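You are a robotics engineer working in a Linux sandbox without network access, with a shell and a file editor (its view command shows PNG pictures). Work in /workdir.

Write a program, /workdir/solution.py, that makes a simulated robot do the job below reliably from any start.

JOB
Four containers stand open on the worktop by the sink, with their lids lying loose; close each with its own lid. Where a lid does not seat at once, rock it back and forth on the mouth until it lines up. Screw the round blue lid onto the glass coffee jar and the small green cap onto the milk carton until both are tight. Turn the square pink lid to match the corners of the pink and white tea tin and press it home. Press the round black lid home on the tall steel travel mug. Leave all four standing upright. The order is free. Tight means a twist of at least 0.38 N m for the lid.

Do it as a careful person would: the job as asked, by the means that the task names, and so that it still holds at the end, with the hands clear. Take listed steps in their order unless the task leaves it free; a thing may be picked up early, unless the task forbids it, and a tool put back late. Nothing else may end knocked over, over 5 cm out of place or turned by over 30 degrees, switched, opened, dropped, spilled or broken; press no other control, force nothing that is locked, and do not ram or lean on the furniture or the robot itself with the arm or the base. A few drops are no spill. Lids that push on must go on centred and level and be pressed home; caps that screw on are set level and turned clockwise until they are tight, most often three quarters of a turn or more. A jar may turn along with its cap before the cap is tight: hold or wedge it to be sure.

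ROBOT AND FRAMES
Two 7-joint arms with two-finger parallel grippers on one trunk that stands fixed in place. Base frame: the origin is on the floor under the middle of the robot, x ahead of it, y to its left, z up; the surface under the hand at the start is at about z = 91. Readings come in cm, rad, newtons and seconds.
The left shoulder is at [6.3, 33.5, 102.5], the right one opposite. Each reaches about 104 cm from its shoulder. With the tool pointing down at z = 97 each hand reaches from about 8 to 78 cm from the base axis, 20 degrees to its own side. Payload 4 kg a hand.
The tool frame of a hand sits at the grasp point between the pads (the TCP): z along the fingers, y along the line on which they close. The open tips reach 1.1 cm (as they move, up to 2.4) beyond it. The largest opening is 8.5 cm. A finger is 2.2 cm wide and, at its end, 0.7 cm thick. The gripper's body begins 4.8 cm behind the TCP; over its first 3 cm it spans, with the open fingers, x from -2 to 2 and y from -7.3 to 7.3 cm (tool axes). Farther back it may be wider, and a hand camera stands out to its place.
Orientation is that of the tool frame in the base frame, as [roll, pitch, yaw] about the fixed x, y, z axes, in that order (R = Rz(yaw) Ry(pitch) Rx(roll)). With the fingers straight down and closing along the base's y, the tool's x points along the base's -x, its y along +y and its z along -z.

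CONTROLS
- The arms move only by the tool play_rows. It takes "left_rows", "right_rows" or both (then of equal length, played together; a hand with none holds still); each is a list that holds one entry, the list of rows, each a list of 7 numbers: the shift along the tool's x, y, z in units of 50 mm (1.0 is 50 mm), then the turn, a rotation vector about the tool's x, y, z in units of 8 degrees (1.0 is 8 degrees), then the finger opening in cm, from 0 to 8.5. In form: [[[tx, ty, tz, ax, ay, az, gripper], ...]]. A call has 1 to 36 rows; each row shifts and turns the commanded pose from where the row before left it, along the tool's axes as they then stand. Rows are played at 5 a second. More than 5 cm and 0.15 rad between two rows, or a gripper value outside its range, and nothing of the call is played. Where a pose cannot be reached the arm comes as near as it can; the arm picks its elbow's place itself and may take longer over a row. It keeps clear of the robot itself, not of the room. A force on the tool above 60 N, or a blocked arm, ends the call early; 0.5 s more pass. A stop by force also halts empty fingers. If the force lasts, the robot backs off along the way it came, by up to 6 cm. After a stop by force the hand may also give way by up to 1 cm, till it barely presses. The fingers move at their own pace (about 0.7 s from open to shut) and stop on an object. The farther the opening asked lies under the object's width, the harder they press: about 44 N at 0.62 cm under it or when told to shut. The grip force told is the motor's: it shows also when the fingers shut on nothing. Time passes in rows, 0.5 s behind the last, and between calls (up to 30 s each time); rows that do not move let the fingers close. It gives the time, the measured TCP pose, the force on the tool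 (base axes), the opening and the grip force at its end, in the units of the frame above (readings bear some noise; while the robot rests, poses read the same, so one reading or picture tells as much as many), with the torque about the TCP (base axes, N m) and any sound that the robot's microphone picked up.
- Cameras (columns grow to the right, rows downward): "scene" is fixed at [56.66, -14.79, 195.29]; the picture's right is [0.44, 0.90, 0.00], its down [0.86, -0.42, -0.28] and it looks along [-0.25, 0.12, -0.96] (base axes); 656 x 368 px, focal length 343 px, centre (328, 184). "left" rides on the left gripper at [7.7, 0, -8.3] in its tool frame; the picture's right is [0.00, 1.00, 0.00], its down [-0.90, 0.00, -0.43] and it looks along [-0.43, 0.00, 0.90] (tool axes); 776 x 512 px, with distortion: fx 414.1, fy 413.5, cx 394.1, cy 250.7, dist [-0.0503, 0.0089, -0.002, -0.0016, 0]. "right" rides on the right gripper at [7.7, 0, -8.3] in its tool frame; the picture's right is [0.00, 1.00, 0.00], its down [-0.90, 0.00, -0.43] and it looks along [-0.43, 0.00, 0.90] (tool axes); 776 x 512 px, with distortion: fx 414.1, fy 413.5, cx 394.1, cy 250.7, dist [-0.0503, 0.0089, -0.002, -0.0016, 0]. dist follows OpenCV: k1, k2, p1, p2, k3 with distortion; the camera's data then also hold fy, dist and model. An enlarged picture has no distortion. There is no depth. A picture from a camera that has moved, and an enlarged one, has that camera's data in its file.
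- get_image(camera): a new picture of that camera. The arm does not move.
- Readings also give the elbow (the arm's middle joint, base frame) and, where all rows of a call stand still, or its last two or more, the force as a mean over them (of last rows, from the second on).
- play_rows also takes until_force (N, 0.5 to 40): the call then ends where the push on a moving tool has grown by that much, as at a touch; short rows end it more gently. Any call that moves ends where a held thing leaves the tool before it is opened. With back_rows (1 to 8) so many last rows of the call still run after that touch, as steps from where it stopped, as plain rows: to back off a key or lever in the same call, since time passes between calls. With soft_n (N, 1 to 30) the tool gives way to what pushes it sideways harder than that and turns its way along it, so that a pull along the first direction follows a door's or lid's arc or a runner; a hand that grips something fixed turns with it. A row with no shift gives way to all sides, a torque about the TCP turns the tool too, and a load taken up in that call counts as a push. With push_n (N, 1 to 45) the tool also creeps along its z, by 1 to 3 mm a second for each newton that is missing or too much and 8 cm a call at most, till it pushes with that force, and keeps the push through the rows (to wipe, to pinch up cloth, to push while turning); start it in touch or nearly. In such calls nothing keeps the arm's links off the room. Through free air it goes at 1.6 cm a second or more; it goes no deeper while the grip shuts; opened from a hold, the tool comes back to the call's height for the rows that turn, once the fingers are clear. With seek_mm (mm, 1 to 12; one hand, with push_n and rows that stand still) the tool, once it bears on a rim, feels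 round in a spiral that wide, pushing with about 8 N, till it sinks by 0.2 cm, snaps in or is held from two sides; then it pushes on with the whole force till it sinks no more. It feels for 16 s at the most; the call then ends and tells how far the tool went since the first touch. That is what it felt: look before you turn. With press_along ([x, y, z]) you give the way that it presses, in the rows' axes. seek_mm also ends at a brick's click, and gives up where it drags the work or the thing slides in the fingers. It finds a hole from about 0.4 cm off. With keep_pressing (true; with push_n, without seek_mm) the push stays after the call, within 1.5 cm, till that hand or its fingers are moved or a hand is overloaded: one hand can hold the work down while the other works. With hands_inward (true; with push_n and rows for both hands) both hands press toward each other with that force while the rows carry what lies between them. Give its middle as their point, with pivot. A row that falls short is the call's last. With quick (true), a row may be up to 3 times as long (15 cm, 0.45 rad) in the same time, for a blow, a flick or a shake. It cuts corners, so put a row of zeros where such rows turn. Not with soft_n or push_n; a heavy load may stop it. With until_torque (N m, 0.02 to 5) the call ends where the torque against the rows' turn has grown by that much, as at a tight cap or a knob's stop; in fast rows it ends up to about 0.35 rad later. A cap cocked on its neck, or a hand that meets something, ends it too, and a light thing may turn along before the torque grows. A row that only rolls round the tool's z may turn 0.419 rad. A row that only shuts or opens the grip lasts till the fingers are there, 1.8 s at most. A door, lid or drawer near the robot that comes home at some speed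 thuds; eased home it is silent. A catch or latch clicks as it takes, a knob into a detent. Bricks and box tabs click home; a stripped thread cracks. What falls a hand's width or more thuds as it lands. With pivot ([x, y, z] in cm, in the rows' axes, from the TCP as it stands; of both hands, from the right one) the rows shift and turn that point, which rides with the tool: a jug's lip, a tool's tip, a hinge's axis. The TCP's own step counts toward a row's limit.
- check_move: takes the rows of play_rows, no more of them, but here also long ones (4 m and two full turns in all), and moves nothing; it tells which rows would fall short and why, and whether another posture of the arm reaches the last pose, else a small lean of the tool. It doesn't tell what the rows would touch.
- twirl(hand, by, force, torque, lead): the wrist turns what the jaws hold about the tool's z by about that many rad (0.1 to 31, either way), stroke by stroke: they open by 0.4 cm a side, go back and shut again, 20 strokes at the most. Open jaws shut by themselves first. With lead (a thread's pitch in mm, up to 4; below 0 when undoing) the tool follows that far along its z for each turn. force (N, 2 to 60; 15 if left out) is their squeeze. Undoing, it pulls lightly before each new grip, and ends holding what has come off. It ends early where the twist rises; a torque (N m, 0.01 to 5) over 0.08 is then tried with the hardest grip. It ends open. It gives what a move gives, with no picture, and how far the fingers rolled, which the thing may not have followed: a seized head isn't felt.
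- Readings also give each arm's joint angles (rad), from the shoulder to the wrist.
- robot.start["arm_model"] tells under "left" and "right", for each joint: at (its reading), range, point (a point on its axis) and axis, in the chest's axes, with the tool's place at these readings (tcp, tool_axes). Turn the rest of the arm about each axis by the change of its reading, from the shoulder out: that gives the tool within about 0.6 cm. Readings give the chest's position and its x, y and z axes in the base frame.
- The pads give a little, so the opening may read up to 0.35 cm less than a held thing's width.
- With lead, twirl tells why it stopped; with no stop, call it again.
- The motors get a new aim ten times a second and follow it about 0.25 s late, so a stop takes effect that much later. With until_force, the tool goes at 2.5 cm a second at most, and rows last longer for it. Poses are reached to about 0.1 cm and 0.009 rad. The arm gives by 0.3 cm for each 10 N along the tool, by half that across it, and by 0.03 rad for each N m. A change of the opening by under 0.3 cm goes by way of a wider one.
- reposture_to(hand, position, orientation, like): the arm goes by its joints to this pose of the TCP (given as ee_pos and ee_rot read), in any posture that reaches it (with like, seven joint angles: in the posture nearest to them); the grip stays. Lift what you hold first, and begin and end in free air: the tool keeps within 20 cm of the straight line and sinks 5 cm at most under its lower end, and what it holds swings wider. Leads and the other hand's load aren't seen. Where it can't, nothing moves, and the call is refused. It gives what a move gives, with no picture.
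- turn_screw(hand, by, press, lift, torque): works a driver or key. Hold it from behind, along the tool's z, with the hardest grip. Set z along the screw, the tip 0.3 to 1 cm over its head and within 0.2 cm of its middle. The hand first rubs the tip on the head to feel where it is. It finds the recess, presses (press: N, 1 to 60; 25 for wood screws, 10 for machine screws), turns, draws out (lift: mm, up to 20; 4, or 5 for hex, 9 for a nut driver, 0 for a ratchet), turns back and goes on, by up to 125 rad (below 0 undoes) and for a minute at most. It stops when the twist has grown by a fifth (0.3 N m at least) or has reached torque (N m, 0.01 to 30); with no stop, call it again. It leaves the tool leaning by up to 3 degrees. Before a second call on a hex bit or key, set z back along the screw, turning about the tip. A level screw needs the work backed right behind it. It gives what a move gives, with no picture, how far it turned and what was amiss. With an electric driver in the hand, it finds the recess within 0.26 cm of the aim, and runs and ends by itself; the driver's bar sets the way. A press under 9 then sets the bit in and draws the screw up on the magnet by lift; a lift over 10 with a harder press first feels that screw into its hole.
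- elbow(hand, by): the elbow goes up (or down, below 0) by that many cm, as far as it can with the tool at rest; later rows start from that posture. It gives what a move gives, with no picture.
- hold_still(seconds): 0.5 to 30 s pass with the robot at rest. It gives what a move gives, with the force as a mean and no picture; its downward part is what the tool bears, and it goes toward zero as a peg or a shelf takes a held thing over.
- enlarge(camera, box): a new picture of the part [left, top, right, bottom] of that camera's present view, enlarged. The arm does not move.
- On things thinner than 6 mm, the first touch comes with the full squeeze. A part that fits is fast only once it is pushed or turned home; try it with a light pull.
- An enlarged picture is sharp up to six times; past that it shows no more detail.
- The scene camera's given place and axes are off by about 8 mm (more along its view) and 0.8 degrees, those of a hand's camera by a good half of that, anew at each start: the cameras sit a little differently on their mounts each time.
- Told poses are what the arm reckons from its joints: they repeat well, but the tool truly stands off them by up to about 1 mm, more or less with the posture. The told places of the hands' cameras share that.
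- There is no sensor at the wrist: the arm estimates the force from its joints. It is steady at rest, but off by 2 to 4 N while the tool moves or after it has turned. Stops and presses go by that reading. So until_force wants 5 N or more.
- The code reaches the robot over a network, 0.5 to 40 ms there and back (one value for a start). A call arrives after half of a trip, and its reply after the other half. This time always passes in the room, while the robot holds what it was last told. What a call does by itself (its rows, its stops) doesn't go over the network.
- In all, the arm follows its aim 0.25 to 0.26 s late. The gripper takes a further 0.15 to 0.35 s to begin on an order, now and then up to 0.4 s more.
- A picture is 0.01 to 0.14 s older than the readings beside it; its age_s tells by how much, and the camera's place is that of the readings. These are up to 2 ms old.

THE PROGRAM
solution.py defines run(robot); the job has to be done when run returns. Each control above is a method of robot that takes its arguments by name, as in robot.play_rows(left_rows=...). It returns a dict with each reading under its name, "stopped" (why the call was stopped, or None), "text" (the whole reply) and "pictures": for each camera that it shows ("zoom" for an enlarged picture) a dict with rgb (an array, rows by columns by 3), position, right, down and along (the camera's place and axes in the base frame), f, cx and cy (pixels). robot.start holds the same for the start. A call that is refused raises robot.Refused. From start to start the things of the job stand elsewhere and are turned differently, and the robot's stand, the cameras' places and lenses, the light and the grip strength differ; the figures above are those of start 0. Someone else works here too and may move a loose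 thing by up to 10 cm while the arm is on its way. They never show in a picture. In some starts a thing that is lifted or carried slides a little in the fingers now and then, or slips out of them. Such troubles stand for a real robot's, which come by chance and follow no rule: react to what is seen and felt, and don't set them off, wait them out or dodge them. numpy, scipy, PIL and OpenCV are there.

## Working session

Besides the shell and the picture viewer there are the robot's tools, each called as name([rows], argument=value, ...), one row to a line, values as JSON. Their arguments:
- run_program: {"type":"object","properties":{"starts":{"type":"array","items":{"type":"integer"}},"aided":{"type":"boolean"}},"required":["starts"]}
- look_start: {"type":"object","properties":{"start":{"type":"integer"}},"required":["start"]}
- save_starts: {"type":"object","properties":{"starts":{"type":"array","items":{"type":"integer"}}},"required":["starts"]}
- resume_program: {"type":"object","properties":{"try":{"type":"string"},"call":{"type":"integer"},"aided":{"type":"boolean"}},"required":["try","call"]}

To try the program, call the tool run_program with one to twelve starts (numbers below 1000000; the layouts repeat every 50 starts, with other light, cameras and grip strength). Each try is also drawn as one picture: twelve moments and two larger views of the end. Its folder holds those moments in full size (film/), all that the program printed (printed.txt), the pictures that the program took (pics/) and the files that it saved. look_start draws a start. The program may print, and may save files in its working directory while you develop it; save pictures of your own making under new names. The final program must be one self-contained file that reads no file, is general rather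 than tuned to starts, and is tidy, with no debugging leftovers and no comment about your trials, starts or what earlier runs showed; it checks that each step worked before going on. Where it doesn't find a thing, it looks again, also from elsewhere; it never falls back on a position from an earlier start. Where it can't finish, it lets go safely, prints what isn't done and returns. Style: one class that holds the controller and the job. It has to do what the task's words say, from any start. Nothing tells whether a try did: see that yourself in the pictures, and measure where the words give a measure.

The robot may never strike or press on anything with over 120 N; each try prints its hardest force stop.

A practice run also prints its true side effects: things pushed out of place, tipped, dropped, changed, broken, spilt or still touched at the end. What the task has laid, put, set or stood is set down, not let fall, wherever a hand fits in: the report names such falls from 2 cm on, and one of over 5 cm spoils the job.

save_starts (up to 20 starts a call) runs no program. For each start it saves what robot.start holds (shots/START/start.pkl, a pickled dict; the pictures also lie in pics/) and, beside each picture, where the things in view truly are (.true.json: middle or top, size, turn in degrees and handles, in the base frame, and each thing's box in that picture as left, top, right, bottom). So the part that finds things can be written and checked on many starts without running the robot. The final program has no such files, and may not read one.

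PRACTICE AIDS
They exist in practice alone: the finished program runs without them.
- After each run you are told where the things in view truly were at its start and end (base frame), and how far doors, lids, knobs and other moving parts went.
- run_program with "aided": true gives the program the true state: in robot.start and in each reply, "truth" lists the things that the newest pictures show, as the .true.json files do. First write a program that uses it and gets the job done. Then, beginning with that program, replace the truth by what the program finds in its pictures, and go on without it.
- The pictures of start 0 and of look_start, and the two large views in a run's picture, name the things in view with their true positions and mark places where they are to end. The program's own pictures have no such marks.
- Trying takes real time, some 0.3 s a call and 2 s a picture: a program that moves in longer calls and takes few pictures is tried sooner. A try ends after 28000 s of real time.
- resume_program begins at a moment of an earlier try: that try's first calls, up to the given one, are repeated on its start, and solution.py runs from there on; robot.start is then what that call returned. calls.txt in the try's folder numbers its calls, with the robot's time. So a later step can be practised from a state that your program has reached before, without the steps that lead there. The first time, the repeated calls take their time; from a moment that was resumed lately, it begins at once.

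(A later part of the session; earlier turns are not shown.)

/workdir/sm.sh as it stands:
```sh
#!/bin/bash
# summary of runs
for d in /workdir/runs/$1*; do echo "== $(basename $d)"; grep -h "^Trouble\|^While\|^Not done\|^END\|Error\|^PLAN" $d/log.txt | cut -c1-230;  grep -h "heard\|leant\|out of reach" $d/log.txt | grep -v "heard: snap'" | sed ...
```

run_program(starts=[67,53,51,0], aided=true)

```text
start 67: the program ran to its end; ended at 1039 s after 570 calls; force stops 0; side effects: none; picture: runs/018_start67/film.png
truly, at the start (base frame, cm): coffee jar middle [43.5, -10.2, 99.1], turned 115.0 degrees; tea tin middle [60.9, -21.1, 96.6], turned 135.0 degrees; long life milk carton middle [65.9, 2.6, 101.1], turned -151.0 degrees; travel mug middle [52.3, 7.4, 98.6], turned 56.0 degrees; lid middle [33.0, 21.0, 92.5], turned 90.0 degrees; lid middle [33.0, 5.0, 91.5], turned 90.0 degrees; lid middle [33.0, -9.0, 92.3], turned 90.0 degrees; lid middle [35.0, -23.0, 91.9], turned 90.0 degrees; washing-up liquid pump middle [71.7, -26.7, 109.4], slid to -0.0 (shut 0.0, open 1.3); lid middle [77.0, -6.7, 112.0], turned 90.0 degrees
truly, at the end (base frame, cm): coffee jar middle [43.4, -10.1, 99.1], turned 112.0 degrees; tea tin middle [61.0, -21.0, 96.6], turned 136.0 degrees; long life milk carton middle [65.7, 2.4, 101.1], turned -150.0 degrees; travel mug middle [52.3, 7.4, 98.6], turned 56.0 degrees; tap spout middle [70.0, -61.1, 118.2], turned to 0.0 degrees (shut 0.0, open 60.0)
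truly, parts that move: washing-up liquid pump slides from 0 (shut) to 13 (open) mm: -0 at the start, -0 to -0 on the way, -0 at the end; tap spout turns from 0 (shut) to 60 (open) degrees: 0 at the start, 0 to 0 on the way, 0 at the end; top left service counter drawer slides from 0 (shut) to 475 (open) mm: 0 at the start, 0 to 0 on the way, 0 at the end; second left service counter drawer slides from 0 (shut) to 475 (open) mm: 0 at the start, 0 to 0 on the way, 0 at the end

start 53: the program ran to its end; ended at 755 s after 431 calls; force stops 0; side effects: none; picture: runs/018_start53/film.png
truly, at the start (base frame, cm): coffee jar middle [58.0, -12.5, 99.1], turned 43.0 degrees; tea tin middle [66.1, -24.7, 96.6], turned -25.0 degrees; long life milk carton middle [69.3, 8.8, 101.1], turned -120.0 degrees; travel mug middle [51.5, 23.3, 98.6], turned 39.0 degrees; lid middle [38.0, -9.0, 92.3], turned 90.0 degrees; lid middle [40.0, -23.0, 91.9], turned 90.0 degrees; lid middle [38.0, 21.0, 92.5], turned 90.0 degrees; lid middle [38.0, 5.0, 91.5], turned 90.0 degrees
truly, at the end (base frame, cm): coffee jar middle [58.0, -12.6, 99.1], turned 42.0 degrees; tea tin middle [66.2, -24.8, 96.6], turned -25.0 degrees; long life milk carton middle [69.0, 8.6, 101.1], turned -120.0 degrees; travel mug middle [51.5, 23.3, 98.6], turned 40.0 degrees; lid middle [51.5, 23.3, 107.0], turned 105.0 degrees
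truly, parts that move: tap spout turns from 0 (shut) to 60 (open) degrees: 0 at the start, 0 to 0 on the way, 0 at the end; washing-up liquid pump slides from 0 (shut) to 13 (open) mm: -0 at the start, -0 to -0 on the way, -0 at the end; top left service counter drawer slides from 0 (shut) to 475 (open) mm: 0 at the start, 0 to 0 on the way, 0 at the end; second left service counter drawer slides from 0 (shut) to 475 (open) mm: 0 at the start, 0 to 0 on the way, 0 at the end

start 51: the program ran to its end; ended at 1305 s after 734 calls; force stops 0; side effects: none; picture: runs/018_start51/film.png
truly, at the start (base frame, cm): coffee jar middle [58.2, -14.0, 99.1], turned -150.0 degrees; tea tin middle [66.6, -29.8, 96.6], turned -22.0 degrees; long life milk carton middle [55.0, -1.7, 101.1], turned -78.0 degrees; travel mug middle [75.1, 22.8, 98.6], turned -33.0 degrees; lid middle [38.0, 21.0, 92.5], turned 90.0 degrees; lid middle [38.0, -9.0, 92.3], turned 90.0 degrees; lid middle [40.0, -23.0, 91.9], turned 90.0 degrees; lid middle [38.0, 5.0, 91.5], turned 90.0 degrees
truly, at the end (base frame, cm): coffee jar middle [58.4, -13.6, 99.1], turned -155.0 degrees; tea tin middle [66.7, -29.8, 96.6], turned -22.0 degrees; long life milk carton middle [55.1, -1.7, 101.1], turned -80.0 degrees; travel mug middle [75.1, 22.8, 98.6], turned -33.0 degrees
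truly, parts that move: washing-up liquid pump slides from 0 (shut) to 13 (open) mm: -0 at the start, -0 to -0 on the way, -0 at the end; tap spout turns from 0 (shut) to 60 (open) degrees: 0 at the start, 0 to 0 on the way, 0 at the end; top left service counter drawer slides from 0 (shut) to 475 (open) mm: 0 at the start, 0 to 0 on the way, 0 at the end; second left service counter drawer slides from 0 (shut) to 475 (open) mm: 0 at the start, 0 to 0 on the way, 0 at the end; tap lever turns from 0 (shut) to 40 (open) degrees: -0 at the start, -0 to -0 on the way, -0 at the end

start 0: the program ran to its end; ended at 616 s after 342 calls; force stops 0; side effects: none; picture: runs/018_start0/film.png
truly, at the start (base frame, cm): coffee jar middle [38.0, 4.4, 99.1], turned 65.0 degrees; tea tin middle [58.0, -27.3, 96.6], turned -4.0 degrees; long life milk carton middle [50.8, -14.5, 101.1], turned 93.0 degrees; travel mug middle [53.8, 5.3, 98.6], turned 71.0 degrees; lid middle [30.0, -28.0, 91.9], turned 90.0 degrees; lid middle [28.0, -14.0, 92.3], turned 90.0 degrees; lid middle [28.0, 16.0, 92.5], turned 90.0 degrees; lid middle [28.0, 0.0, 91.5], turned 90.0 degrees; washing-up liquid pump middle [66.7, -29.2, 109.4], slid to -0.0 (shut 0.0, open 1.3); lid middle [72.0, -9.2, 112.0], turned 90.0 degrees
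truly, at the end (base frame, cm): coffee jar middle [38.0, 4.4, 99.1], turned 65.0 degrees; tea tin middle [58.1, -27.3, 96.6], turned -3.0 degrees; long life milk carton middle [50.8, -14.4, 101.1], turned 91.0 degrees; travel mug middle [53.8, 5.3, 98.6], turned 71.0 degrees; lid middle [58.1, -27.3, 101.7], turned -3.0 degrees; lid middle [50.8, -14.4, 111.1], turned 149.0 degrees
truly, parts that move: washing-up liquid pump slides from 0 (shut) to 13 (open) mm: -0 at the start, -0 to -0 on the way, -0 at the end; tap spout turns from 0 (shut) to 60 (open) degrees: 0 at the start, 0 to 0 on the way, 0 at the end
```

```bash
cd /workdir; ./sm.sh 018 8
```

```text
== 018_start0
PLAN left [-110.    0.   87.    7.] 112.5 15.0 75.0 spin 0 4.2
PLAN right [ 0.  0. 62. 16.] -22.5 40.0 75.0 spin 0 5.2
END closed {'black', 'pink', 'green', 'blue'} real 916 robot 616.5 {'pink': 100.8, 'black': 105.5, 'blue': 105.1, 'green': 110.5}
-0.08(0) 0.12(0) 0.10(0) 0.87(0) 0.15(0) 0.03(0) 0.46(0) 0.56(0) 
== 018_start51
PLAN right [70.  0. 87. 10.] -55.0 28.0 40.0 spin 0 7.4
PLAN left [-180.     0.    75.     7.5] 90.0 28.0 120.0 spin 0 3.3
Trouble with the green cap: it does not grow tight.
PLAN left [-180.    0.   88.   10.] 90.0 28.0 120.0 spin 0 3.7
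Trouble with the green cap: it does not grow tight.
PLAN left [-180.    0.   88.   10.] 67.5 15.0 75.0 spin 0 3.7
Trouble with the green cap: it does not grow tight.
PLAN left [-180.     0.    75.     7.5] 90.0 28.0 120.0 spin 0 3.2
END closed {'green', 'blue', 'black', 'pink'} real 2194 robot 1305.1 {'pink': 100.8, 'black': 105.7, 'blue': 105.0, 'green': 110.5}
0.01(0) 0.05(0) 0.08(0) -0.02(0) 0.00(0) 0.19(0) 0.72(0) 0.11(0) 0.29(0) 0.34(0) 0.43(0) 0.31(0) 0.25(0) 0.22(0) 0.24(0) 0.31(0) 0.16(0) 0.50(0) 0.26(0) 0.36(0) 0.38(0) 0.34(0) 0.33(0) 0.19(0) 0.32(0) 0.43(0) 0.13(0) 0.49(0) 0.35(0) 0.35(0) 0.38(0) 0.24(0) 0.28(0) 0.20(0) 0.34(0) 0.30(0) 0.28(0) 0.35(0) 0.28(0) 0.63(0) 0.33(0) 0.62(0) 0.21(0) 0.19(0) 0.47(0) 0.26(0) 0.10(0) 0.40(0) 0.50(0) 
== 018_start53
PLAN left [-20.   0.  87.   7.] 5.0 15.0 40.0 spin 0 4.3
PLAN right [ 0.   0.  88.   7.5] 7.5 28.0 75.0 spin 45 6.1
PLAN right [ 0.   0.  88.   7.5] 7.5 28.0 75.0 spin 0 3.7
END closed {'blue', 'green', 'pink', 'black'} real 1054 robot 754.6 {'pink': 100.9, 'black': 105.5, 'blue': 105.0, 'green': 110.5}
0.08(0) 0.16(0) -0.02(0) -0.06(0) 0.17(0) 0.09(0) 1.36(0) 0.90(0) 
== 018_start67
Trouble with the pink lid: it does not go home.
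Trouble with the pink lid: the tea tin is not where it was.
PLAN right [90.  0. 80. 10.] -52.5 28.0 75.0 spin 0 4.6
PLAN left [ 0.   0.  88.   7.5] 67.5 40.0 75.0 spin 120 6.9
PLAN left [ 0.   0.  88.   7.5] 67.5 40.0 75.0 spin 0 4.0
END closed {'green', 'blue', 'black', 'pink'} real 1579 robot 1038.7 {'pink': 100.8, 'black': 105.5, 'blue': 105.0, 'green': 110.5}
0.03(0) 0.07(0) 0.04(0) 1.01(0) 0.55(0) 0.43(0) 
```

```bash
cd /workdir && cat cl.sh; grep -n "screw" runs/018_start51/log.txt | sed -n '50,110p' | cut -c1-250 | sed 's/close\/tighten\///'
```

```text
#!/bin/bash
# cl.sh run from to [exclude]: log between call numbers
f=$(ls -d /workdir/runs/*$1 | tail -1)/log.txt
awk -v a=$2 -v b=$3 '$1+0>=a{f=1} $1+0>b{exit} f' $f | grep -v "shoot\|JOINTS\|twist [lr]${4:+\|$4}" | sed 's/close\///; s/tighten\///; s/feel_to\/move//; s/  */ /g; s/\[ /[/g; s/, /,/g; s/the torque grew by the amount asked/TORQUE/' | cut -c1-${W:-230}
394:316 592.5 screw/fingers r [ 54.35  -1.42 112.86 -24.63  28.3    0.33] F [-0.5, -1.2, -1.5] T [-0.04, 0.1, 0.12] w 4.11  carton[55.1, -1.7, 101.2]y-78t0z91.0 green[55.1, -1.7, 111.1]y165t0z110.5 
395:317 593.7 screw/twist r [ 54.35  -1.42 112.87 -24.69  28.3    0.33] F [0.2, -0.4, -1.6] T [-0.12, 0.22, 0.07] w 4.11  
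397:318 597.8 screw r [ 54.92  -2.48 112.84  89.21  28.42   0.43] F [0.0, 1.1, -1.6] T [0.04, 0.21, -0.18] w 4.11  carton[55.1, -1.7, 101.1]y-78t0z91.0 
398:319 599.1 screw/grip/fingers r [ 55.    -2.52 112.88  89.1   28.42   0.33] F [2.5, 1.3, -0.6] T [0.0, 0.1, -0.16] w 2.69  carton[55.1, -1.7, 101.2]y-78t0z91.0 green[55.0, -1.7, 111.1]y165t0z110.5 
399:320 601.5 screw/swing r [ 54.72  -2.31 112.81  71.63  28.48  -0.08] F [2.6, 1.5, 5.0] T [0.05, -0.07, 0.2] w 2.72  carton[55.0, -1.8, 101.2]y-78t0z91.0 green[54.9, -1.8, 111.1]y164t0z110.5 
400:321 602.6 screw/twist r [ 54.71  -2.31 112.82  71.66  28.53   0.08] F [3.1, 1.7, 5.3] T [0.1, 0.1, 0.18] w 2.72  
402:322 604.8 screw/fingers r [ 54.77  -2.3  112.81  71.97  28.48   0.33] F [-0.5, 0.9, -1.3] T [-0.06, 0.02, -0.15] w 4.11  carton[55.1, -1.7, 101.2]y-78t0z91.0 green[55.1, -1.7, 111.1]y165t0z110.6 
403:323 605.9 screw/twist r [ 54.79  -2.31 112.82  71.97  28.48   0.33] F [-0.4, 0.7, -1.2] T [-0.03, 0.01, -0.15] w 4.11  
405:324 607.5 screw r [ 54.82  -2.41 112.94  88.65  27.9   -0.08] F [0.3, 1.2, -1.9] T [-0.14, 0.08, -0.11] w 4.11  carton[55.1, -1.7, 101.1]y-78t0z91.0 
406:325 609.0 screw/grip/fingers r [ 54.95  -2.46 112.99  88.54  28.02  -0.28] F [3.7, 1.5, -0.6] T [-0.13, 0.07, -0.14] w 2.69  carton[55.0, -1.7, 101.2]y-78t0z91.0 green[55.0, -1.7, 111.1]y165t0z110.6 
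407:326 611.8 screw/swing r [ 54.73  -2.28 112.91  71.39  28.19  -0.43] F [3.3, 3.5, 4.4] T [-0.09, 0.03, 0.36] w 2.72  carton[55.0, -1.8, 101.2]y-78t0z91.0 green[54.9, -1.8, 111.1]y164t0z110.6 
408:327 612.9 screw/twist r [ 54.7   -2.28 112.92  71.22  28.19  -0.53] F [2.8, 3.0, 3.5] T [-0.01, -0.18, 0.22] w 2.72  
410:328 615.1 screw/fingers r [ 54.81  -2.24 112.91  71.67  28.19  -0.43] F [-1.6, 1.9, 0.1] T [-0.22, -0.15, -0.18] w 4.11  carton[55.1, -1.7, 101.2]y-78t0z91.0 green[55.1, -1.7, 111.1]y165t0z110.5 
411:329 616.2 screw/twist r [ 54.81  -2.24 112.91  71.73  28.19  -0.33] F [-1.6, 2.0, -0.6] T [-0.18, -0.19, -0.19] w 4.11  
413:330 617.8 screw r [ 54.76  -2.38 112.96  88.74  28.02   0.08] F [0.7, 2.1, -0.4] T [-0.2, 0.22, -0.01] w 4.11  
414:331 619.3 screw/grip/fingers r [ 54.93  -2.42 113.03  88.59  28.07  -0.08] F [2.4, 1.7, -0.3] T [-0.01, -0.07, -0.1] w 2.69  carton[55.0, -1.8, 101.2]y-78t0z91.0 green[55.0, -1.8, 111.1]y165t0z110.5 
415:332 621.7 screw/swing r [ 54.67  -2.32 112.92  71.24  28.53  -0.48] F [2.0, 0.7, 6.9] T [0.09, -0.11, 0.2] w 2.72  green[54.9, -1.8, 111.1]y164t1z110.5 
416:333 622.9 screw/twist r [ 54.7   -2.3  112.92  71.18  28.42  -0.18] F [2.9, 2.4, 5.5] T [-0.01, -0.03, 0.12] w 2.72  green[54.9, -1.8, 111.1]y164t0z110.5 
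418:334 625.3 screw/fingers r [ 54.78  -2.28 112.94  71.41  28.42  -0.18] F [-2.5, 1.2, -1.9] T [-0.1, -0.18, -0.15] w 4.11  carton[55.1, -1.7, 101.2]y-78t0z91.0 green[55.1, -1.7, 111.1]y165t0z110.5 
419:335 626.5 screw/twist r [ 54.79  -2.27 112.94  71.41  28.42  -0.18] F [-2.5, 1.4, -1.5] T [-0.14, -0.19, -0.16] w 4.11  
421:336 628.0 screw r [ 54.72  -2.35 112.96  88.93  27.62   0.23] F [-1.1, 0.9, -1.1] T [0.0, -0.22, -0.04] w 4.11  
422:337 629.3 screw/grip/fingers r [ 54.91  -2.43 112.91  89.25  27.62   0.08] F [1.8, 1.1, -0.5] T [0.05, -0.48, -0.22] w 2.69  carton[55.0, -1.8, 101.2]y-78t0z91.0 green[54.9, -1.8, 111.1]y165t0z110.5 
423:338 631.7 screw/swing r [ 54.71  -2.29 112.82  71.81  28.42  -0.18] F [4.4, 3.9, 6.5] T [-0.13, 0.07, 0.28] w 2.72  green[54.9, -1.8, 111.1]y164t0z110.6 
424:339 632.8 screw/twist r [ 54.73  -2.28 112.82  71.75  28.42  -0.28] F [3.4, 3.1, 5.7] T [0.0, -0.22, 0.22] w 2.72  
426:340 635.0 screw/fingers r [ 54.82  -2.27 112.81  72.21  28.3   -0.28] F [0.8, 0.7, -0.9] T [-0.01, 0.19, 0.01] w 4.11  carton[55.1, -1.8, 101.2]y-78t0z91.0 green[55.1, -1.8, 111.1]y165t0z110.6 
427:341 636.1 screw/twist r [ 54.83  -2.27 112.8   72.21  28.3   -0.28] F [0.5, 0.4, -1.6] T [0.07, 0.12, -0.02] w 4.11  
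429:342 637.7 screw r [ 54.67  -2.3  113.08  88.9   27.9    0.38] F [0.7, 1.6, -0.8] T [-0.08, 0.01, -0.12] w 4.11  
430:343 639.0 screw/grip/fingers r [ 54.89  -2.44 113.08  88.69  27.9    0.54] F [4.2, 1.4, -0.3] T [-0.1, -0.04, 0.03] w 2.69  carton[55.0, -1.8, 101.2]y-78t0z91.0 green[54.9, -1.8, 111.1]y165t0z110.6 
431:344 641.3 screw/swing r [ 54.6   -2.27 113.    71.18  28.3   -0.08] F [4.4, 1.1, 5.2] T [-0.14, -0.26, 0.08] w 2.72  carton[54.9, -1.8, 101.2]y-79t1z91.0 green[54.8, -1.8, 111.1]y164t1z110.6 
432:345 642.5 screw/twist r [ 54.62  -2.26 113.    71.06  28.42  -0.08] F [4.2, 2.0, 4.9] T [-0.1, -0.21, 0.08] w 2.72  
434:346 644.8 screw/fingers r [ 54.72  -2.25 113.    71.58  28.53  -0.18] F [-0.5, -0.1, -2.0] T [0.14, 0.04, -0.11] w 4.11  carton[55.1, -1.7, 101.2]y-78t0z91.0 green[55.1, -1.7, 111.1]y165t0z110.6 
435:347 645.9 screw/twist r [ 54.73  -2.25 113.    71.58  28.53  -0.18] F [-0.5, 0.6, -1.7] T [0.03, 0.08, -0.12] w 4.11  carton[55.0, -1.7, 101.2]y-78t0z91.0 
437:348 647.5 screw r [ 54.69  -2.34 112.87  89.16  27.39   0.89] F [-0.2, 0.8, 0.0] T [-0.13, -0.07, -0.18] w 4.11  
438:349 649.0 screw/grip/fingers r [ 54.89  -2.38 112.99  88.97  27.5    0.54] F [3.1, 0.1, -1.5] T [0.12, -0.2, -0.2] w 2.69  carton[55.0, -1.8, 101.2]y-78t0z91.0 green[54.9, -1.8, 111.1]y165t0z110.5 
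439:350 651.4 screw/swing r [ 54.76  -2.25 112.9   71.6   28.08   0.38] F [2.8, 0.7, 7.1] T [-0.13, -0.05, 0.07] w 2.72  carton[55.0, -1.8, 101.2]y-79t0z91.0 green[54.9, -1.8, 111.1]y164t0z110.6 
440:351 652.5 screw/twist r [ 54.74  -2.25 112.91  71.57  28.19   0.43] F [2.6, 0.5, 7.1] T [-0.08, -0.01, 0.01] w 2.72  carton[55.0, -1.8, 101.2]y-78t0z91.0 
442:352 654.7 screw/fingers r [ 54.83  -2.23 112.9   71.92  28.19   0.99] F [-1.7, 0.6, 0.3] T [-0.16, 0.05, -0.21] w 4.11  carton[55.1, -1.7, 101.2]y-78t0z91.0 green[55.1, -1.7, 111.1]y165t0z110.6 
443:353 655.8 screw/twist r [ 54.83  -2.23 112.91  71.92  28.19   0.99] F [-1.6, 0.8, 0.5] T [-0.16, 0.07, -0.21] w 4.11  
445:354 657.3 screw r [ 54.63  -2.37 112.85  88.88  27.5   -0.08] F [0.4, 0.4, -1.8] T [0.19, 0.08, -0.05] w 4.11  
446:355 658.7 screw/grip/fingers r [ 54.84  -2.41 112.97  88.58  27.62  -0.44] F [3.8, 0.6, -0.9] T [0.16, -0.12, -0.01] w 2.69  carton[55.0, -1.8, 101.2]y-78t0z91.0 green[54.9, -1.8, 111.1]y165t0z110.5 
447:356 661.4 screw/swing r [ 54.68  -2.27 112.85  71.22  27.9   -0.64] F [4.4, 1.9, 5.5] T [-0.03, -0.12, 0.29] w 2.72  carton[54.9, -1.8, 101.2]y-79t0z91.0 green[54.9, -1.8, 111.1]y164t0z110.6 
448:357 662.6 screw/twist r [ 54.69  -2.26 112.84  71.26  27.91  -0.69] F [5.1, 2.6, 5.9] T [-0.17, -0.09, 0.3] w 2.72  carton[55.0, -1.8, 101.2]y-78t0z91.0 
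450:358 664.7 screw/fingers r [ 54.77  -2.23 112.86  71.72  27.91  -0.79] F [0.7, 2.3, -1.2] T [-0.1, 0.2, 0.01] w 4.11  carton[55.1, -1.7, 101.2]y-78t0z91.0 green[55.1, -1.7, 111.1]y165t0z110.6 
451:359 665.9 screw/twist r [ 54.78  -2.23 112.86  71.72  27.91  -0.79] F [1.1, 1.9, -1.1] T [-0.07, 0.2, 0.01] w 4.11  
453:360 667.6 screw r [ 54.64  -2.36 112.88  89.03  27.91   0.74] F [-0.6, 1.4, -2.2] T [-0.11, 0.04, -0.1] w 4.11  
454:361 669.1 screw/grip/fingers r [ 54.86  -2.44 112.94  88.7   28.02   0.33] F [4.0, 1.0, -0.8] T [0.03, -0.08, -0.12] w 2.69  carton[55.0, -1.8, 101.2]y-78t0z91.0 green[54.9, -1.8, 111.1]y165t0z110.6 
455:362 671.8 screw/swing r [ 54.6   -2.28 112.87  71.41  28.42  -0.18] F [3.7, 1.3, 6.0] T [0.15, -0.36, 0.16] w 2.72  carton[54.9, -1.8, 101.2]y-79t1z91.0 green[54.8, -1.8, 111.1]y164t1z110.6 
456:363 673.0 screw/twist r [ 54.59  -2.28 112.87  71.46  28.42  -0.08] F [3.5, 1.6, 7.2] T [0.01, -0.31, 0.12] w 2.72  
458:364 675.2 screw/fingers r [ 54.64  -2.22 112.88  71.83  28.42   0.18] F [-1.4, 1.6, -2.1] T [-0.1, -0.25, -0.1] w 4.11  carton[55.1, -1.7, 101.2]y-78t0z91.0 green[55.1, -1.7, 111.1]y165t0z110.6 
459:365 676.4 screw/twist r [ 54.65  -2.21 112.88  71.89  28.42   0.28] F [-1.0, 1.6, -2.0] T [-0.13, -0.19, -0.02] w 4.11  
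461:366 678.1 screw r [ 54.71  -2.32 112.86  89.04  27.62   0.44] F [0.4, -0.3, -1.7] T [0.16, 0.0, -0.05] w 4.11  
522:418 769.9 screw/swing r [ 54.86  -2.02 113.34  56.35  28.59  -0.58] F [3.2, -1.5, 6.3] T [0.32, 0.02, 0.5] w 2.72  carton[55.1, -1.8, 101.2]y-79t0z91.0 green[55.1, -1.8, 111.1]y164t0z110.5 
523:419 771.0 screw/twist r [ 54.87  -2.03 113.34  56.15  28.48  -0.63] F [2.6, 0.0, 4.8] T [0.09, -0.3, 0.38] w 2.72  
525:420 773.2 screw/fingers r [ 54.9   -1.99 113.35  56.41  28.42  -0.79] F [-0.7, -0.8, -1.2] T [0.26, -0.06, -0.11] w 4.11  carton[55.2, -1.8, 101.2]y-78t0z91.0 green[55.2, -1.8, 111.1]y165t0z110.5 
526:421 774.3 screw/twist r [ 54.91  -1.99 113.34  56.41  28.42  -0.79] F [-0.2, -0.7, -1.3] T [0.24, -0.03, -0.11] w 4.11  
528:422 776.3 screw r [ 55.03  -2.44 113.03  88.89  28.31   0.79] F [-1.0, -2.6, -1.4] T [0.48, -0.24, -0.14] w 4.11  
529:423 777.8 screw/grip/fingers r [ 55.12  -2.43 113.07  88.72  28.31   0.69] F [1.1, -0.6, -1.0] T [0.28, -0.39, -0.28] w 2.69  carton[55.1, -1.8, 101.2]y-78t0z91.0 green[55.1, -1.8, 111.1]y165t0z110.5 
530:424 780.2 screw/swing r [ 54.89  -2.28 113.    71.84  28.71   0.08] F [3.1, 0.5, 5.3] T [0.05, -0.05, 0.21] w 2.72  green[55.1, -1.8, 111.1]y164t0z110.5 
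531:425 781.3 screw/twist r [ 54.89  -2.28 113.    71.84  28.71   0.08] F [2.5, 0.1, 5.1] T [0.11, -0.17, 0.15] w 2.72  
533:426 783.5 screw/fingers r [ 54.93  -2.27 113.    72.29  28.71   0.18] F [0.0, -1.9, -1.4] T [0.2, 0.03, -0.13] w 4.11  carton[55.2, -1.8, 101.2]y-78t0z91.0 green[55.2, -1.8, 111.1]y165t0z110.5 
534:427 784.6 screw/twist r [ 54.94  -2.26 113.    72.29  28.71   0.18] F [0.3, -1.7, -0.7] T [0.16, 0.08, -0.1] w 4.11  
```

```bash
cd /workdir && grep -n "press\|seat\|DEPTH\|LOAD" runs/018_start51/log.txt | sed -n '1,50p' | cut -c1-260 | sed 's/close\///'; grep -n "black\[" runs/018_start51/log.txt | sed 's/ .*black\[/ black[/' | cut -c1-80
```

```text
49:LOAD pink [-1.04 -0.    1.6 ] err [ 0.08 -0.03 -0.01]
54:LOAD pink [-1.04 -0.    1.58] err [ 0.09 -0.01 -0.01]
57:45 94.3 put/seat/feel_to/move r [ 66.66 -29.69 105.7   68.57  32.2    0.08] F [-0.2, 0.5, -0.9] T [-0.13, -0.03, 0.06] w 8.16  pink[66.7, -29.8, 104.7]y68t0z103.7 
58:46 95.4 put/seat/settle/feel_to/move r [ 66.64 -29.73 104.59  68.65  31.68  -0.08] F [0.2, 0.1, -0.6] T [0.04, 0.02, -0.12] w 8.16  pink[66.6, -29.8, 103.5]y69t0z102.6 
59:47 98.2 put/seat/move r [ 66.69 -29.74 102.98  69.09  32.2    0.17] F [-1.6, 0.0, 1.7] T [-0.19, -0.26, -0.09] w 8.16  pink[66.7, -29.8, 102.0]y69t0z101.0 
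60:48 99.7 put/seat r [ 66.7  -29.74 102.88  69.08  32.09  -0.03] F [-0.6, -0.8, 5.4] T [-0.09, -0.02, 0.02] w 8.16  pink[66.7, -29.8, 101.8]y69t0z100.9 
61:DEPTH pink 1.31
62:DEPTH pink 1.31
64:50 102.8 press/move r [ 66.66 -29.7  106.95  69.2   32.09   0.08] F [-1.2, -1.4, -1.1] T [0.29, -0.1, 0.08] w 8.53  
65:51 104.7 press/fingers r [ 66.66 -29.71 106.95  69.15  32.09   0.17] F [-1.3, -1.3, -0.8] T [0.23, -0.16, 0.12] w 0.48  
66:52 105.9 press/move r [ 66.41 -30.4  107.31  69.15  32.09   0.17] F [-0.6, 1.2, -0.8] T [-0.04, 0.03, 0.04] w 0.48  
67:53 107.1 press/move r [ 66.44 -30.38 105.91  69.27  32.09   0.17] F [-0.5, -0.8, 0.9] T [0.2, -0.12, 0.04] w 0.48  
68:54 109.6 press r [ 66.4  -30.37 105.2   69.25  32.78  -1.18] F [-6.2, -2.9, 34.8] T [0.13, 0.11, 0.11] w 0.44  tin[66.7, -29.8, 96.6]y-22t0z91.0 pink[66.7, -29.8, 101.7]y69t0z100.8 ['heard: snap']
69:55 111.2 press/move r [ 66.53 -30.29 107.59  68.82  31.91  -0.17] F [1.5, -0.9, -1.2] T [0.28, 0.07, 0.08] w 0.48  
112:LOAD black [-1.36 -0.    2.11] err [ 0.02  0.17 -0.04]
117:LOAD black [-1.36 -0.    2.09] err [ 0.06  0.09 -0.08]
120:96 189.6 put/seat/feel_to/move l [ 75.2   22.61 110.32 -15.18  32.2    0.37] F [-1.1, -0.6, 0.2] T [0.06, -0.11, -0.14] w 8.13  black[75.2, 22.8, 109.2]y150t0z107.7 
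121:97 190.8 put/seat/settle/feel_to/move l [ 75.14  22.62 109.29 -15.18  32.32   0.37] F [0.6, 2.4, -0.9] T [-0.34, 0.0, -0.02] w 8.13  black[75.1, 22.8, 108.2]y150t0z106.7 
122:98 191.5 put/seat/settle l [ 75.16  22.61 109.15 -15.18  32.32   0.37] F [0.0, 2.3, -0.4] T [-0.38, -0.04, 0.06] w 8.13  black[75.1, 22.8, 108.0]y150t0z106.5 
123:99 193.7 put/seat/move l [ 75.13  22.59 108.29 -14.56  31.91   0.27] F [-0.3, 0.9, -1.6] T [0.0, -0.1, -0.07] w 8.13  mug[75.1, 22.8, 98.7]y-33t0z91.0 black[75.1, 22.8, 107.2]y151t0z105.6 
124:100 195.2 put/seat l [ 75.09  22.6  108.26 -14.64  32.37   0.22] F [-0.1, 0.3, 5.4] T [0.1, 0.05, -0.09] w 8.13  mug[75.1, 22.8, 98.6]y-33t0z91.0 black[75.1, 22.8, 107.1]y151t0z105.6 
125:DEPTH black 0.53
126:DEPTH black 0.53
128:102 198.5 press/move l [ 75.15  22.62 112.45 -14.62  31.8    0.17] F [0.4, -1.9, -1.0] T [0.5, 0.11, 0.0] w 8.53  
129:103 200.4 press/fingers l [ 75.1   22.63 112.45 -14.62  31.8    0.17] F [0.4, -1.4, -1.4] T [0.4, -0.03, -0.08] w 0.51  
130:104 201.6 press/move l [ 74.47  22.75 113.24 -14.61  32.32   0.27] F [0.6, -1.1, -1.7] T [0.35, 0.09, -0.19] w 0.51  
131:105 202.8 press/move l [ 74.47  22.79 111.76 -14.67  32.32  -0.27] F [0.6, -1.2, 0.9] T [0.01, 0.03, 0.25] w 0.51  
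132:106 205.3 press l [ 74.42  22.75 111.32 -14.54  35.12   0.26] F [-6.9, 2.5, 34.2] T [-0.2, -0.07, 0.13] w 0.51  mug[75.1, 22.8, 98.7]y-33t0z91.0 black[75.1, 22.7, 107.2]y151t0z105.6 
133:107 206.9 press/move l [ 74.71  22.8  112.82 -14.67  32.32  -0.27] F [0.0, -0.9, -0.1] T [-0.05, -0.12, 0.0] w 0.51  mug[75.1, 22.8, 98.6]y-33t0z91.0 black[75.1, 22.8, 107.2]y151t0z105.7 
182:LOAD blue [-1.04 -0.    2.3 ] err [-0.07 -0.06 -0.03]
187:LOAD blue [-1.04 -0.    2.3 ] err [-0.1  -0.01 -0.04]
190:154 288.2 put/seat/feel_to/move r [ 58.27 -13.8  111.18  60.09  21.6   -0.46] F [-0.1, 0.5, 0.8] T [0.02, -0.01, 0.25] w 6.53  blue[58.3, -13.8, 110.0]y79t0z108.6 
191:155 289.3 put/seat/settle/feel_to/move r [ 58.25 -13.87 110.36  60.09  21.72  -0.46] F [0.1, -1.5, -0.9] T [0.18, 0.01, 0.03] w 6.53  blue[58.3, -13.9, 109.1]y79t0z107.8 
192:156 290.1 put/seat/settle r [ 58.27 -13.87 110.22  60.09  21.6   -0.46] F [-0.9, -2.4, -0.7] T [0.26, -0.11, 0.07] w 6.53  blue[58.3, -13.9, 109.0]y79t0z107.7 
193:157 290.8 put/seat/settle r [ 58.28 -13.87 110.23  60.09  21.6   -0.46] F [-0.9, -2.5, -0.6] T [0.3, -0.12, 0.05] w 6.53  
194:158 291.5 put/seat/settle r [ 58.14 -13.89 110.24  60.09  21.72  -0.46] F [-0.4, -2.4, -0.4] T [0.25, -0.04, 0.1] w 6.53  blue[58.2, -13.9, 109.0]y79t0z107.7 
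195:159 295.1 put/seat/move r [ 58.16 -13.82 107.88  60.08  22.    -0.35] F [0.2, -0.4, -2.5] T [0.14, 0.0, -0.02] w 6.53  jar[58.2, -13.9, 99.2]y-150t0z91.0 blue[58.2, -13.9, 106.7]y79t0z105.3 
196:160 296.6 put/seat r [ 58.2  -13.84 107.86  60.1   22.12  -0.3 ] F [0.8, -1.1, 7.8] T [0.09, 0.5, 0.09] w 6.53  jar[58.3, -13.9, 99.2]y-150t0z91.0 
197:DEPTH blue 1.96
198:DEPTH blue 1.96
337:LOAD green [-0.71  0.    2.79] err [-0.02  0.   -0.03]
340:274 506.3 put/seat/feel_to/move r [ 54.68  -2.01 115.62  60.43  22.4   -0.19] F [0.3, -2.2, -1.8] T [0.14, -0.01, 0.06] w 2.72  green[54.9, -1.6, 113.3]y75t0z112.8 
341:275 507.5 put/seat/settle/feel_to/move r [ 54.81  -2.1  114.59  59.91  22.4   -0.19] F [0.5, 0.2, 1.9] T [0.02, 0.05, -0.01] w 2.72  green[55.0, -1.7, 112.3]y75t0z111.7 
342:276 508.2 put/seat/settle r [ 54.8   -2.09 114.61  59.91  22.4   -0.19] F [0.0, 0.6, 1.4] T [-0.02, -0.03, -0.04] w 2.72  
343:277 508.9 put/seat/settle r [ 54.69  -2.07 114.61  59.91  22.4   -0.19] F [-0.4, 0.3, 1.9] T [0.01, -0.09, -0.1] w 2.72  green[54.9, -1.7, 112.3]y75t0z111.7 
344:278 509.7 put/seat/settle r [ 54.7   -2.07 114.6   59.91  22.4   -0.19] F [-0.3, 0.1, 1.9] T [0.03, -0.07, -0.13] w 2.72  
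345:279 511.6 put/seat/move r [ 54.77  -2.05 113.72  59.96  22.    -0.35] F [0.9, 2.8, -0.5] T [-0.3, 0.13, -0.11] w 2.72  carton[55.0, -1.7, 101.2]y-78t0z91.0 green[55.0, -1.7, 111.4]y75t0z110.8 
346:280 513.2 put/seat r [ 54.77  -2.05 113.71  59.99  22.12  -0.56] F [0.3, 1.3, 5.6] T [-0.21, 0.3, -0.11] w 2.72  carton[55.0, -1.7, 101.1]y-78t0z91.0 
347:DEPTH green 0.44
348:DEPTH green 0.44
107:89 black[38.0, 21.0, 119.0]y90t0z117.5 
108:90 black[65.4, 25.6, 118.8]y151t0z117.3 
109:91 black[65.4, 25.6, 118.9]y151t1z117.4 
113:93 black[65.3, 25.5, 112.3]y150t0z110.8 
120:96 black[75.2, 22.8, 109.2]y150t0z107.7 
121:97 black[75.1, 22.8, 108.2]y150t0z106.7 
122:98 black[75.1, 22.8, 108.0]y150t0z106.5 
123:99 black[75.1, 22.8, 107.2]y151t0z105.6 
124:100 black[75.1, 22.8, 107.1]y151t0z105.6 
127:101 black[75.1, 22.8, 107.2]y151t0z105.7 ['heard: snap']
132:106 black[75.1, 22.7, 107.2]y151t0z105.6 
133:107 black[75.1, 22.8, 107.2]y151t0z105.7 
```

```bash
cd /workdir && for d in runs/01[4-8]*; do grep -h "heard: .*snap" $d/log.txt | sed "s/^/$(basename $d) /" | sed 's/ [lr] \[.* F / F /; s/ T \[[^]]*\]//' | cut -c1-200; done; W=260 ./cl.sh 018_start51 99 103
```

```text
014_start151 57 101.5 put/fingers F [-0.4, 1.4, 1.8] w 8.52  ['head pan, tilt: [-0.124, 0.866]', 'heard: snap']
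014_start151 97 169.8 put/fingers F [-0.1, -0.1, 0.5] w 8.52  black[75.1, 22.8, 107.2]y151t0z105.7 ['head pan, tilt: [-0.124, 0.866]', 'heard: snap']
014_start152 59 108.4 put/press F [-9.4, -0.8, 34.1] w 0.48  tin[70.7, -18.1, 96.6]y104t0z91.0 pink[70.7, -18.1, 101.7]y14t0z100.8 ['heard: snap']
014_start152 100 176.5 put/press F [-4.4, 4.8, 35.5] w 0.4  mug[51.4, 22.2, 98.7]y58t0z91.0 black[51.4, 22.1, 107.0]y90t0z105.5 ['heard: snap']
014_start153 61 112.7 put/press F [-9.1, -2.7, 34.8] w 0.48  pink[66.1, -24.7, 101.7]y-25t0z100.8 ['head pan, tilt: [0.038, 0.892]', 'heard: snap']
014_start153 98 174.2 put/press F [-3.5, 1.2, 34.7] w 0.44  black[51.5, 23.3, 107.0]y105t0z105.5 ['head pan, tilt: [0.038, 0.892]', 'heard: snap']
014_start154 59 106.5 put/press F [-7.5, -2.0, 35.0] w 0.45  pink[55.3, -19.7, 101.7]y61t0z100.8 ['heard: snap']
014_start154 99 175.8 put/press F [-6.0, 2.5, 35.6] w 0.38  black[61.4, 16.3, 107.0]y115t0z105.5 ['heard: snap']
015_start107 61 105.0 put/press F [-6.0, -2.1, 35.2] w 0.53  pink[48.0, -24.1, 101.7]y72t0z100.8 ['heard: snap']
015_start107 100 168.1 put/press F [-0.9, 1.7, 34.7] w 0.49  black[60.8, 8.9, 107.2]y150t0z105.6 ['heard: snap']
015_start53 60 107.5 put/press F [-10.3, -1.3, 34.9] w 0.32  pink[66.1, -24.7, 101.7]y-25t0z100.8 ['heard: snap']
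015_start53 99 168.8 put/press F [-4.6, 3.1, 35.2] w 0.41  black[51.5, 23.3, 107.0]y105t0z105.5 ['heard: snap']
015_start55 64 105.6 put/press F [-6.2, 1.2, 31.2] w 0.41  pink[39.3, -22.8, 101.7]y88t0z100.8 ['heard: snap']
015_start55 103 166.4 put/press F [-4.2, 2.7, 35.3] w 0.31  black[46.4, 5.0, 107.0]y120t0z105.5 ['heard: snap']
015_start58 59 108.2 put/press F [-5.6, 0.6, 34.3] w 0.24  ['heard: snap']
015_start58 98 171.5 put/press F [-3.2, 4.0, 34.7] w 0.19  black[59.8, 7.7, 107.0]y120t0z105.5 ['heard: snap']
015_start59 59 106.0 put/press F [-7.1, -1.0, 34.3] w 0.43  tin[53.1, -34.7, 96.6]y111t0z91.0 pink[53.1, -34.7, 101.7]y21t0z100.8 ['heard: snap']
015_start59 100 167.5 put/press F [-1.2, -0.1, 35.1] w 0.39  black[46.5, 21.1, 107.0]y105t0z105.5 ['heard: snap']
015_start67 57 101.2 put/fingers F [1.0, 0.5, -0.9] w 8.5  ['heard: snap']
015_start69 61 105.7 put/press F [-4.7, -0.3, 33.9] w 0.33  pink[55.0, -23.6, 101.7]y52t0z100.8 ['heard: snap']
015_start69 100 167.6 put/press F [-5.2, -0.2, 34.2] w 0.28  black[64.5, 25.7, 107.0]y134t0z105.5 ['heard: snap']
016_start0 58 112.4 close/press F [-6.3, -1.7, 34.6] w 0.16  tin[58.0, -27.3, 96.6]y-3t0z91.0 pink[58.0, -27.3, 101.7]y-3t0z100.8 ['heard: snap']
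016_start0 118 209.7 close/press F [-1.6, 4.4, 34.7] w 0.56  black[53.8, 5.3, 107.0]y135t0z105.5 ['heard: snap']
016_start53 139 240.6 close/press F [-5.6, 4.6, 34.6] w 0.35  black[51.6, 23.2, 107.0]y105t0z105.5 ['heard: snap']
016_start56 62 116.2 close/press F [-7.5, -1.1, 35.5] w 0.44  pink[62.1, -34.4, 101.7]y22t0z100.8 ['heard: snap']
016_start56 120 214.1 close/press F [-4.0, 3.1, 34.2] w 0.44  black[61.3, 8.6, 107.0]y135t0z105.5 ['heard: snap']
016_start67 137 237.8 close/press F [-3.4, 4.3, 35.6] w 0.55  black[52.3, 7.4, 107.0]y105t0z105.5 ['heard: snap']
018_start0 60 113.0 close/press F [-8.8, -2.0, 35.8] w 0.16  pink[58.1, -27.3, 101.7]y-3t0z100.8 ['heard: snap']
018_start0 118 206.6 close/press F [-2.1, 2.3, 34.6] w 0.6  black[53.8, 5.3, 107.0]y142t0z105.5 ['heard: snap']
018_start51 54 109.6 close/press F [-6.2, -2.9, 34.8] w 0.44  tin[66.7, -29.8, 96.6]y-22t0z91.0 pink[66.7, -29.8, 101.7]y69t0z100.8 ['heard: snap']
018_start51 101 196.9 close/put/fingers F [-0.1, -0.7, -1.8] w 8.53  black[75.1, 22.8, 107.2]y151t0z105.7 ['heard: snap']
018_start53 58 114.1 close/press F [-6.1, -2.0, 35.2] w 0.32  ['heard: snap']
018_start53 116 207.0 close/press F [-5.7, 4.5, 34.9] w 0.43  black[51.6, 23.3, 107.0]y105t0z105.5 ['heard: snap']
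018_start67 184 352.5 close/press F [-5.6, -1.7, 34.2] w 0.43  pink[61.0, -21.0, 101.7]y-44t0z100.8 ['heard: snap']
018_start67 241 446.0 close/press F [-3.7, 4.4, 35.0] w 0.43  black[52.3, 7.4, 107.0]y104t0z105.5 ['heard: snap']
99 193.7 put/seat/move l [75.13 22.59 108.29 -14.56 31.91 0.27] F [-0.3,0.9,-1.6] T [0.0,-0.1,-0.07] w 8.13 mug[75.1,22.8,98.7]y-33t0z91.0 black[75.1,22.8,107.2]y151t0z105.6 
100 195.2 put/seat l [75.09 22.6 108.26 -14.64 32.37 0.22] F [-0.1,0.3,5.4] T [0.1,0.05,-0.09] w 8.13 mug[75.1,22.8,98.6]y-33t0z91.0 black[75.1,22.8,107.1]y151t0z105.6 
DEPTH black 0.53
DEPTH black 0.53
101 196.9 put/fingers l [75.08 22.61 108.26 -14.61 32.32 0.27] F [-0.1,-0.7,-1.8] T [0.23,0.0,-0.12] w 8.53 black[75.1,22.8,107.2]y151t0z105.7 ['heard: snap']
102 198.5 press/move l [75.15 22.62 112.45 -14.62 31.8 0.17] F [0.4,-1.9,-1.0] T [0.5,0.11,0.0] w 8.53 
103 200.4 press/fingers l [75.1 22.63 112.45 -14.62 31.8 0.17] F [0.4,-1.4,-1.4] T [0.4,-0.03,-0.08] w 0.51 
```

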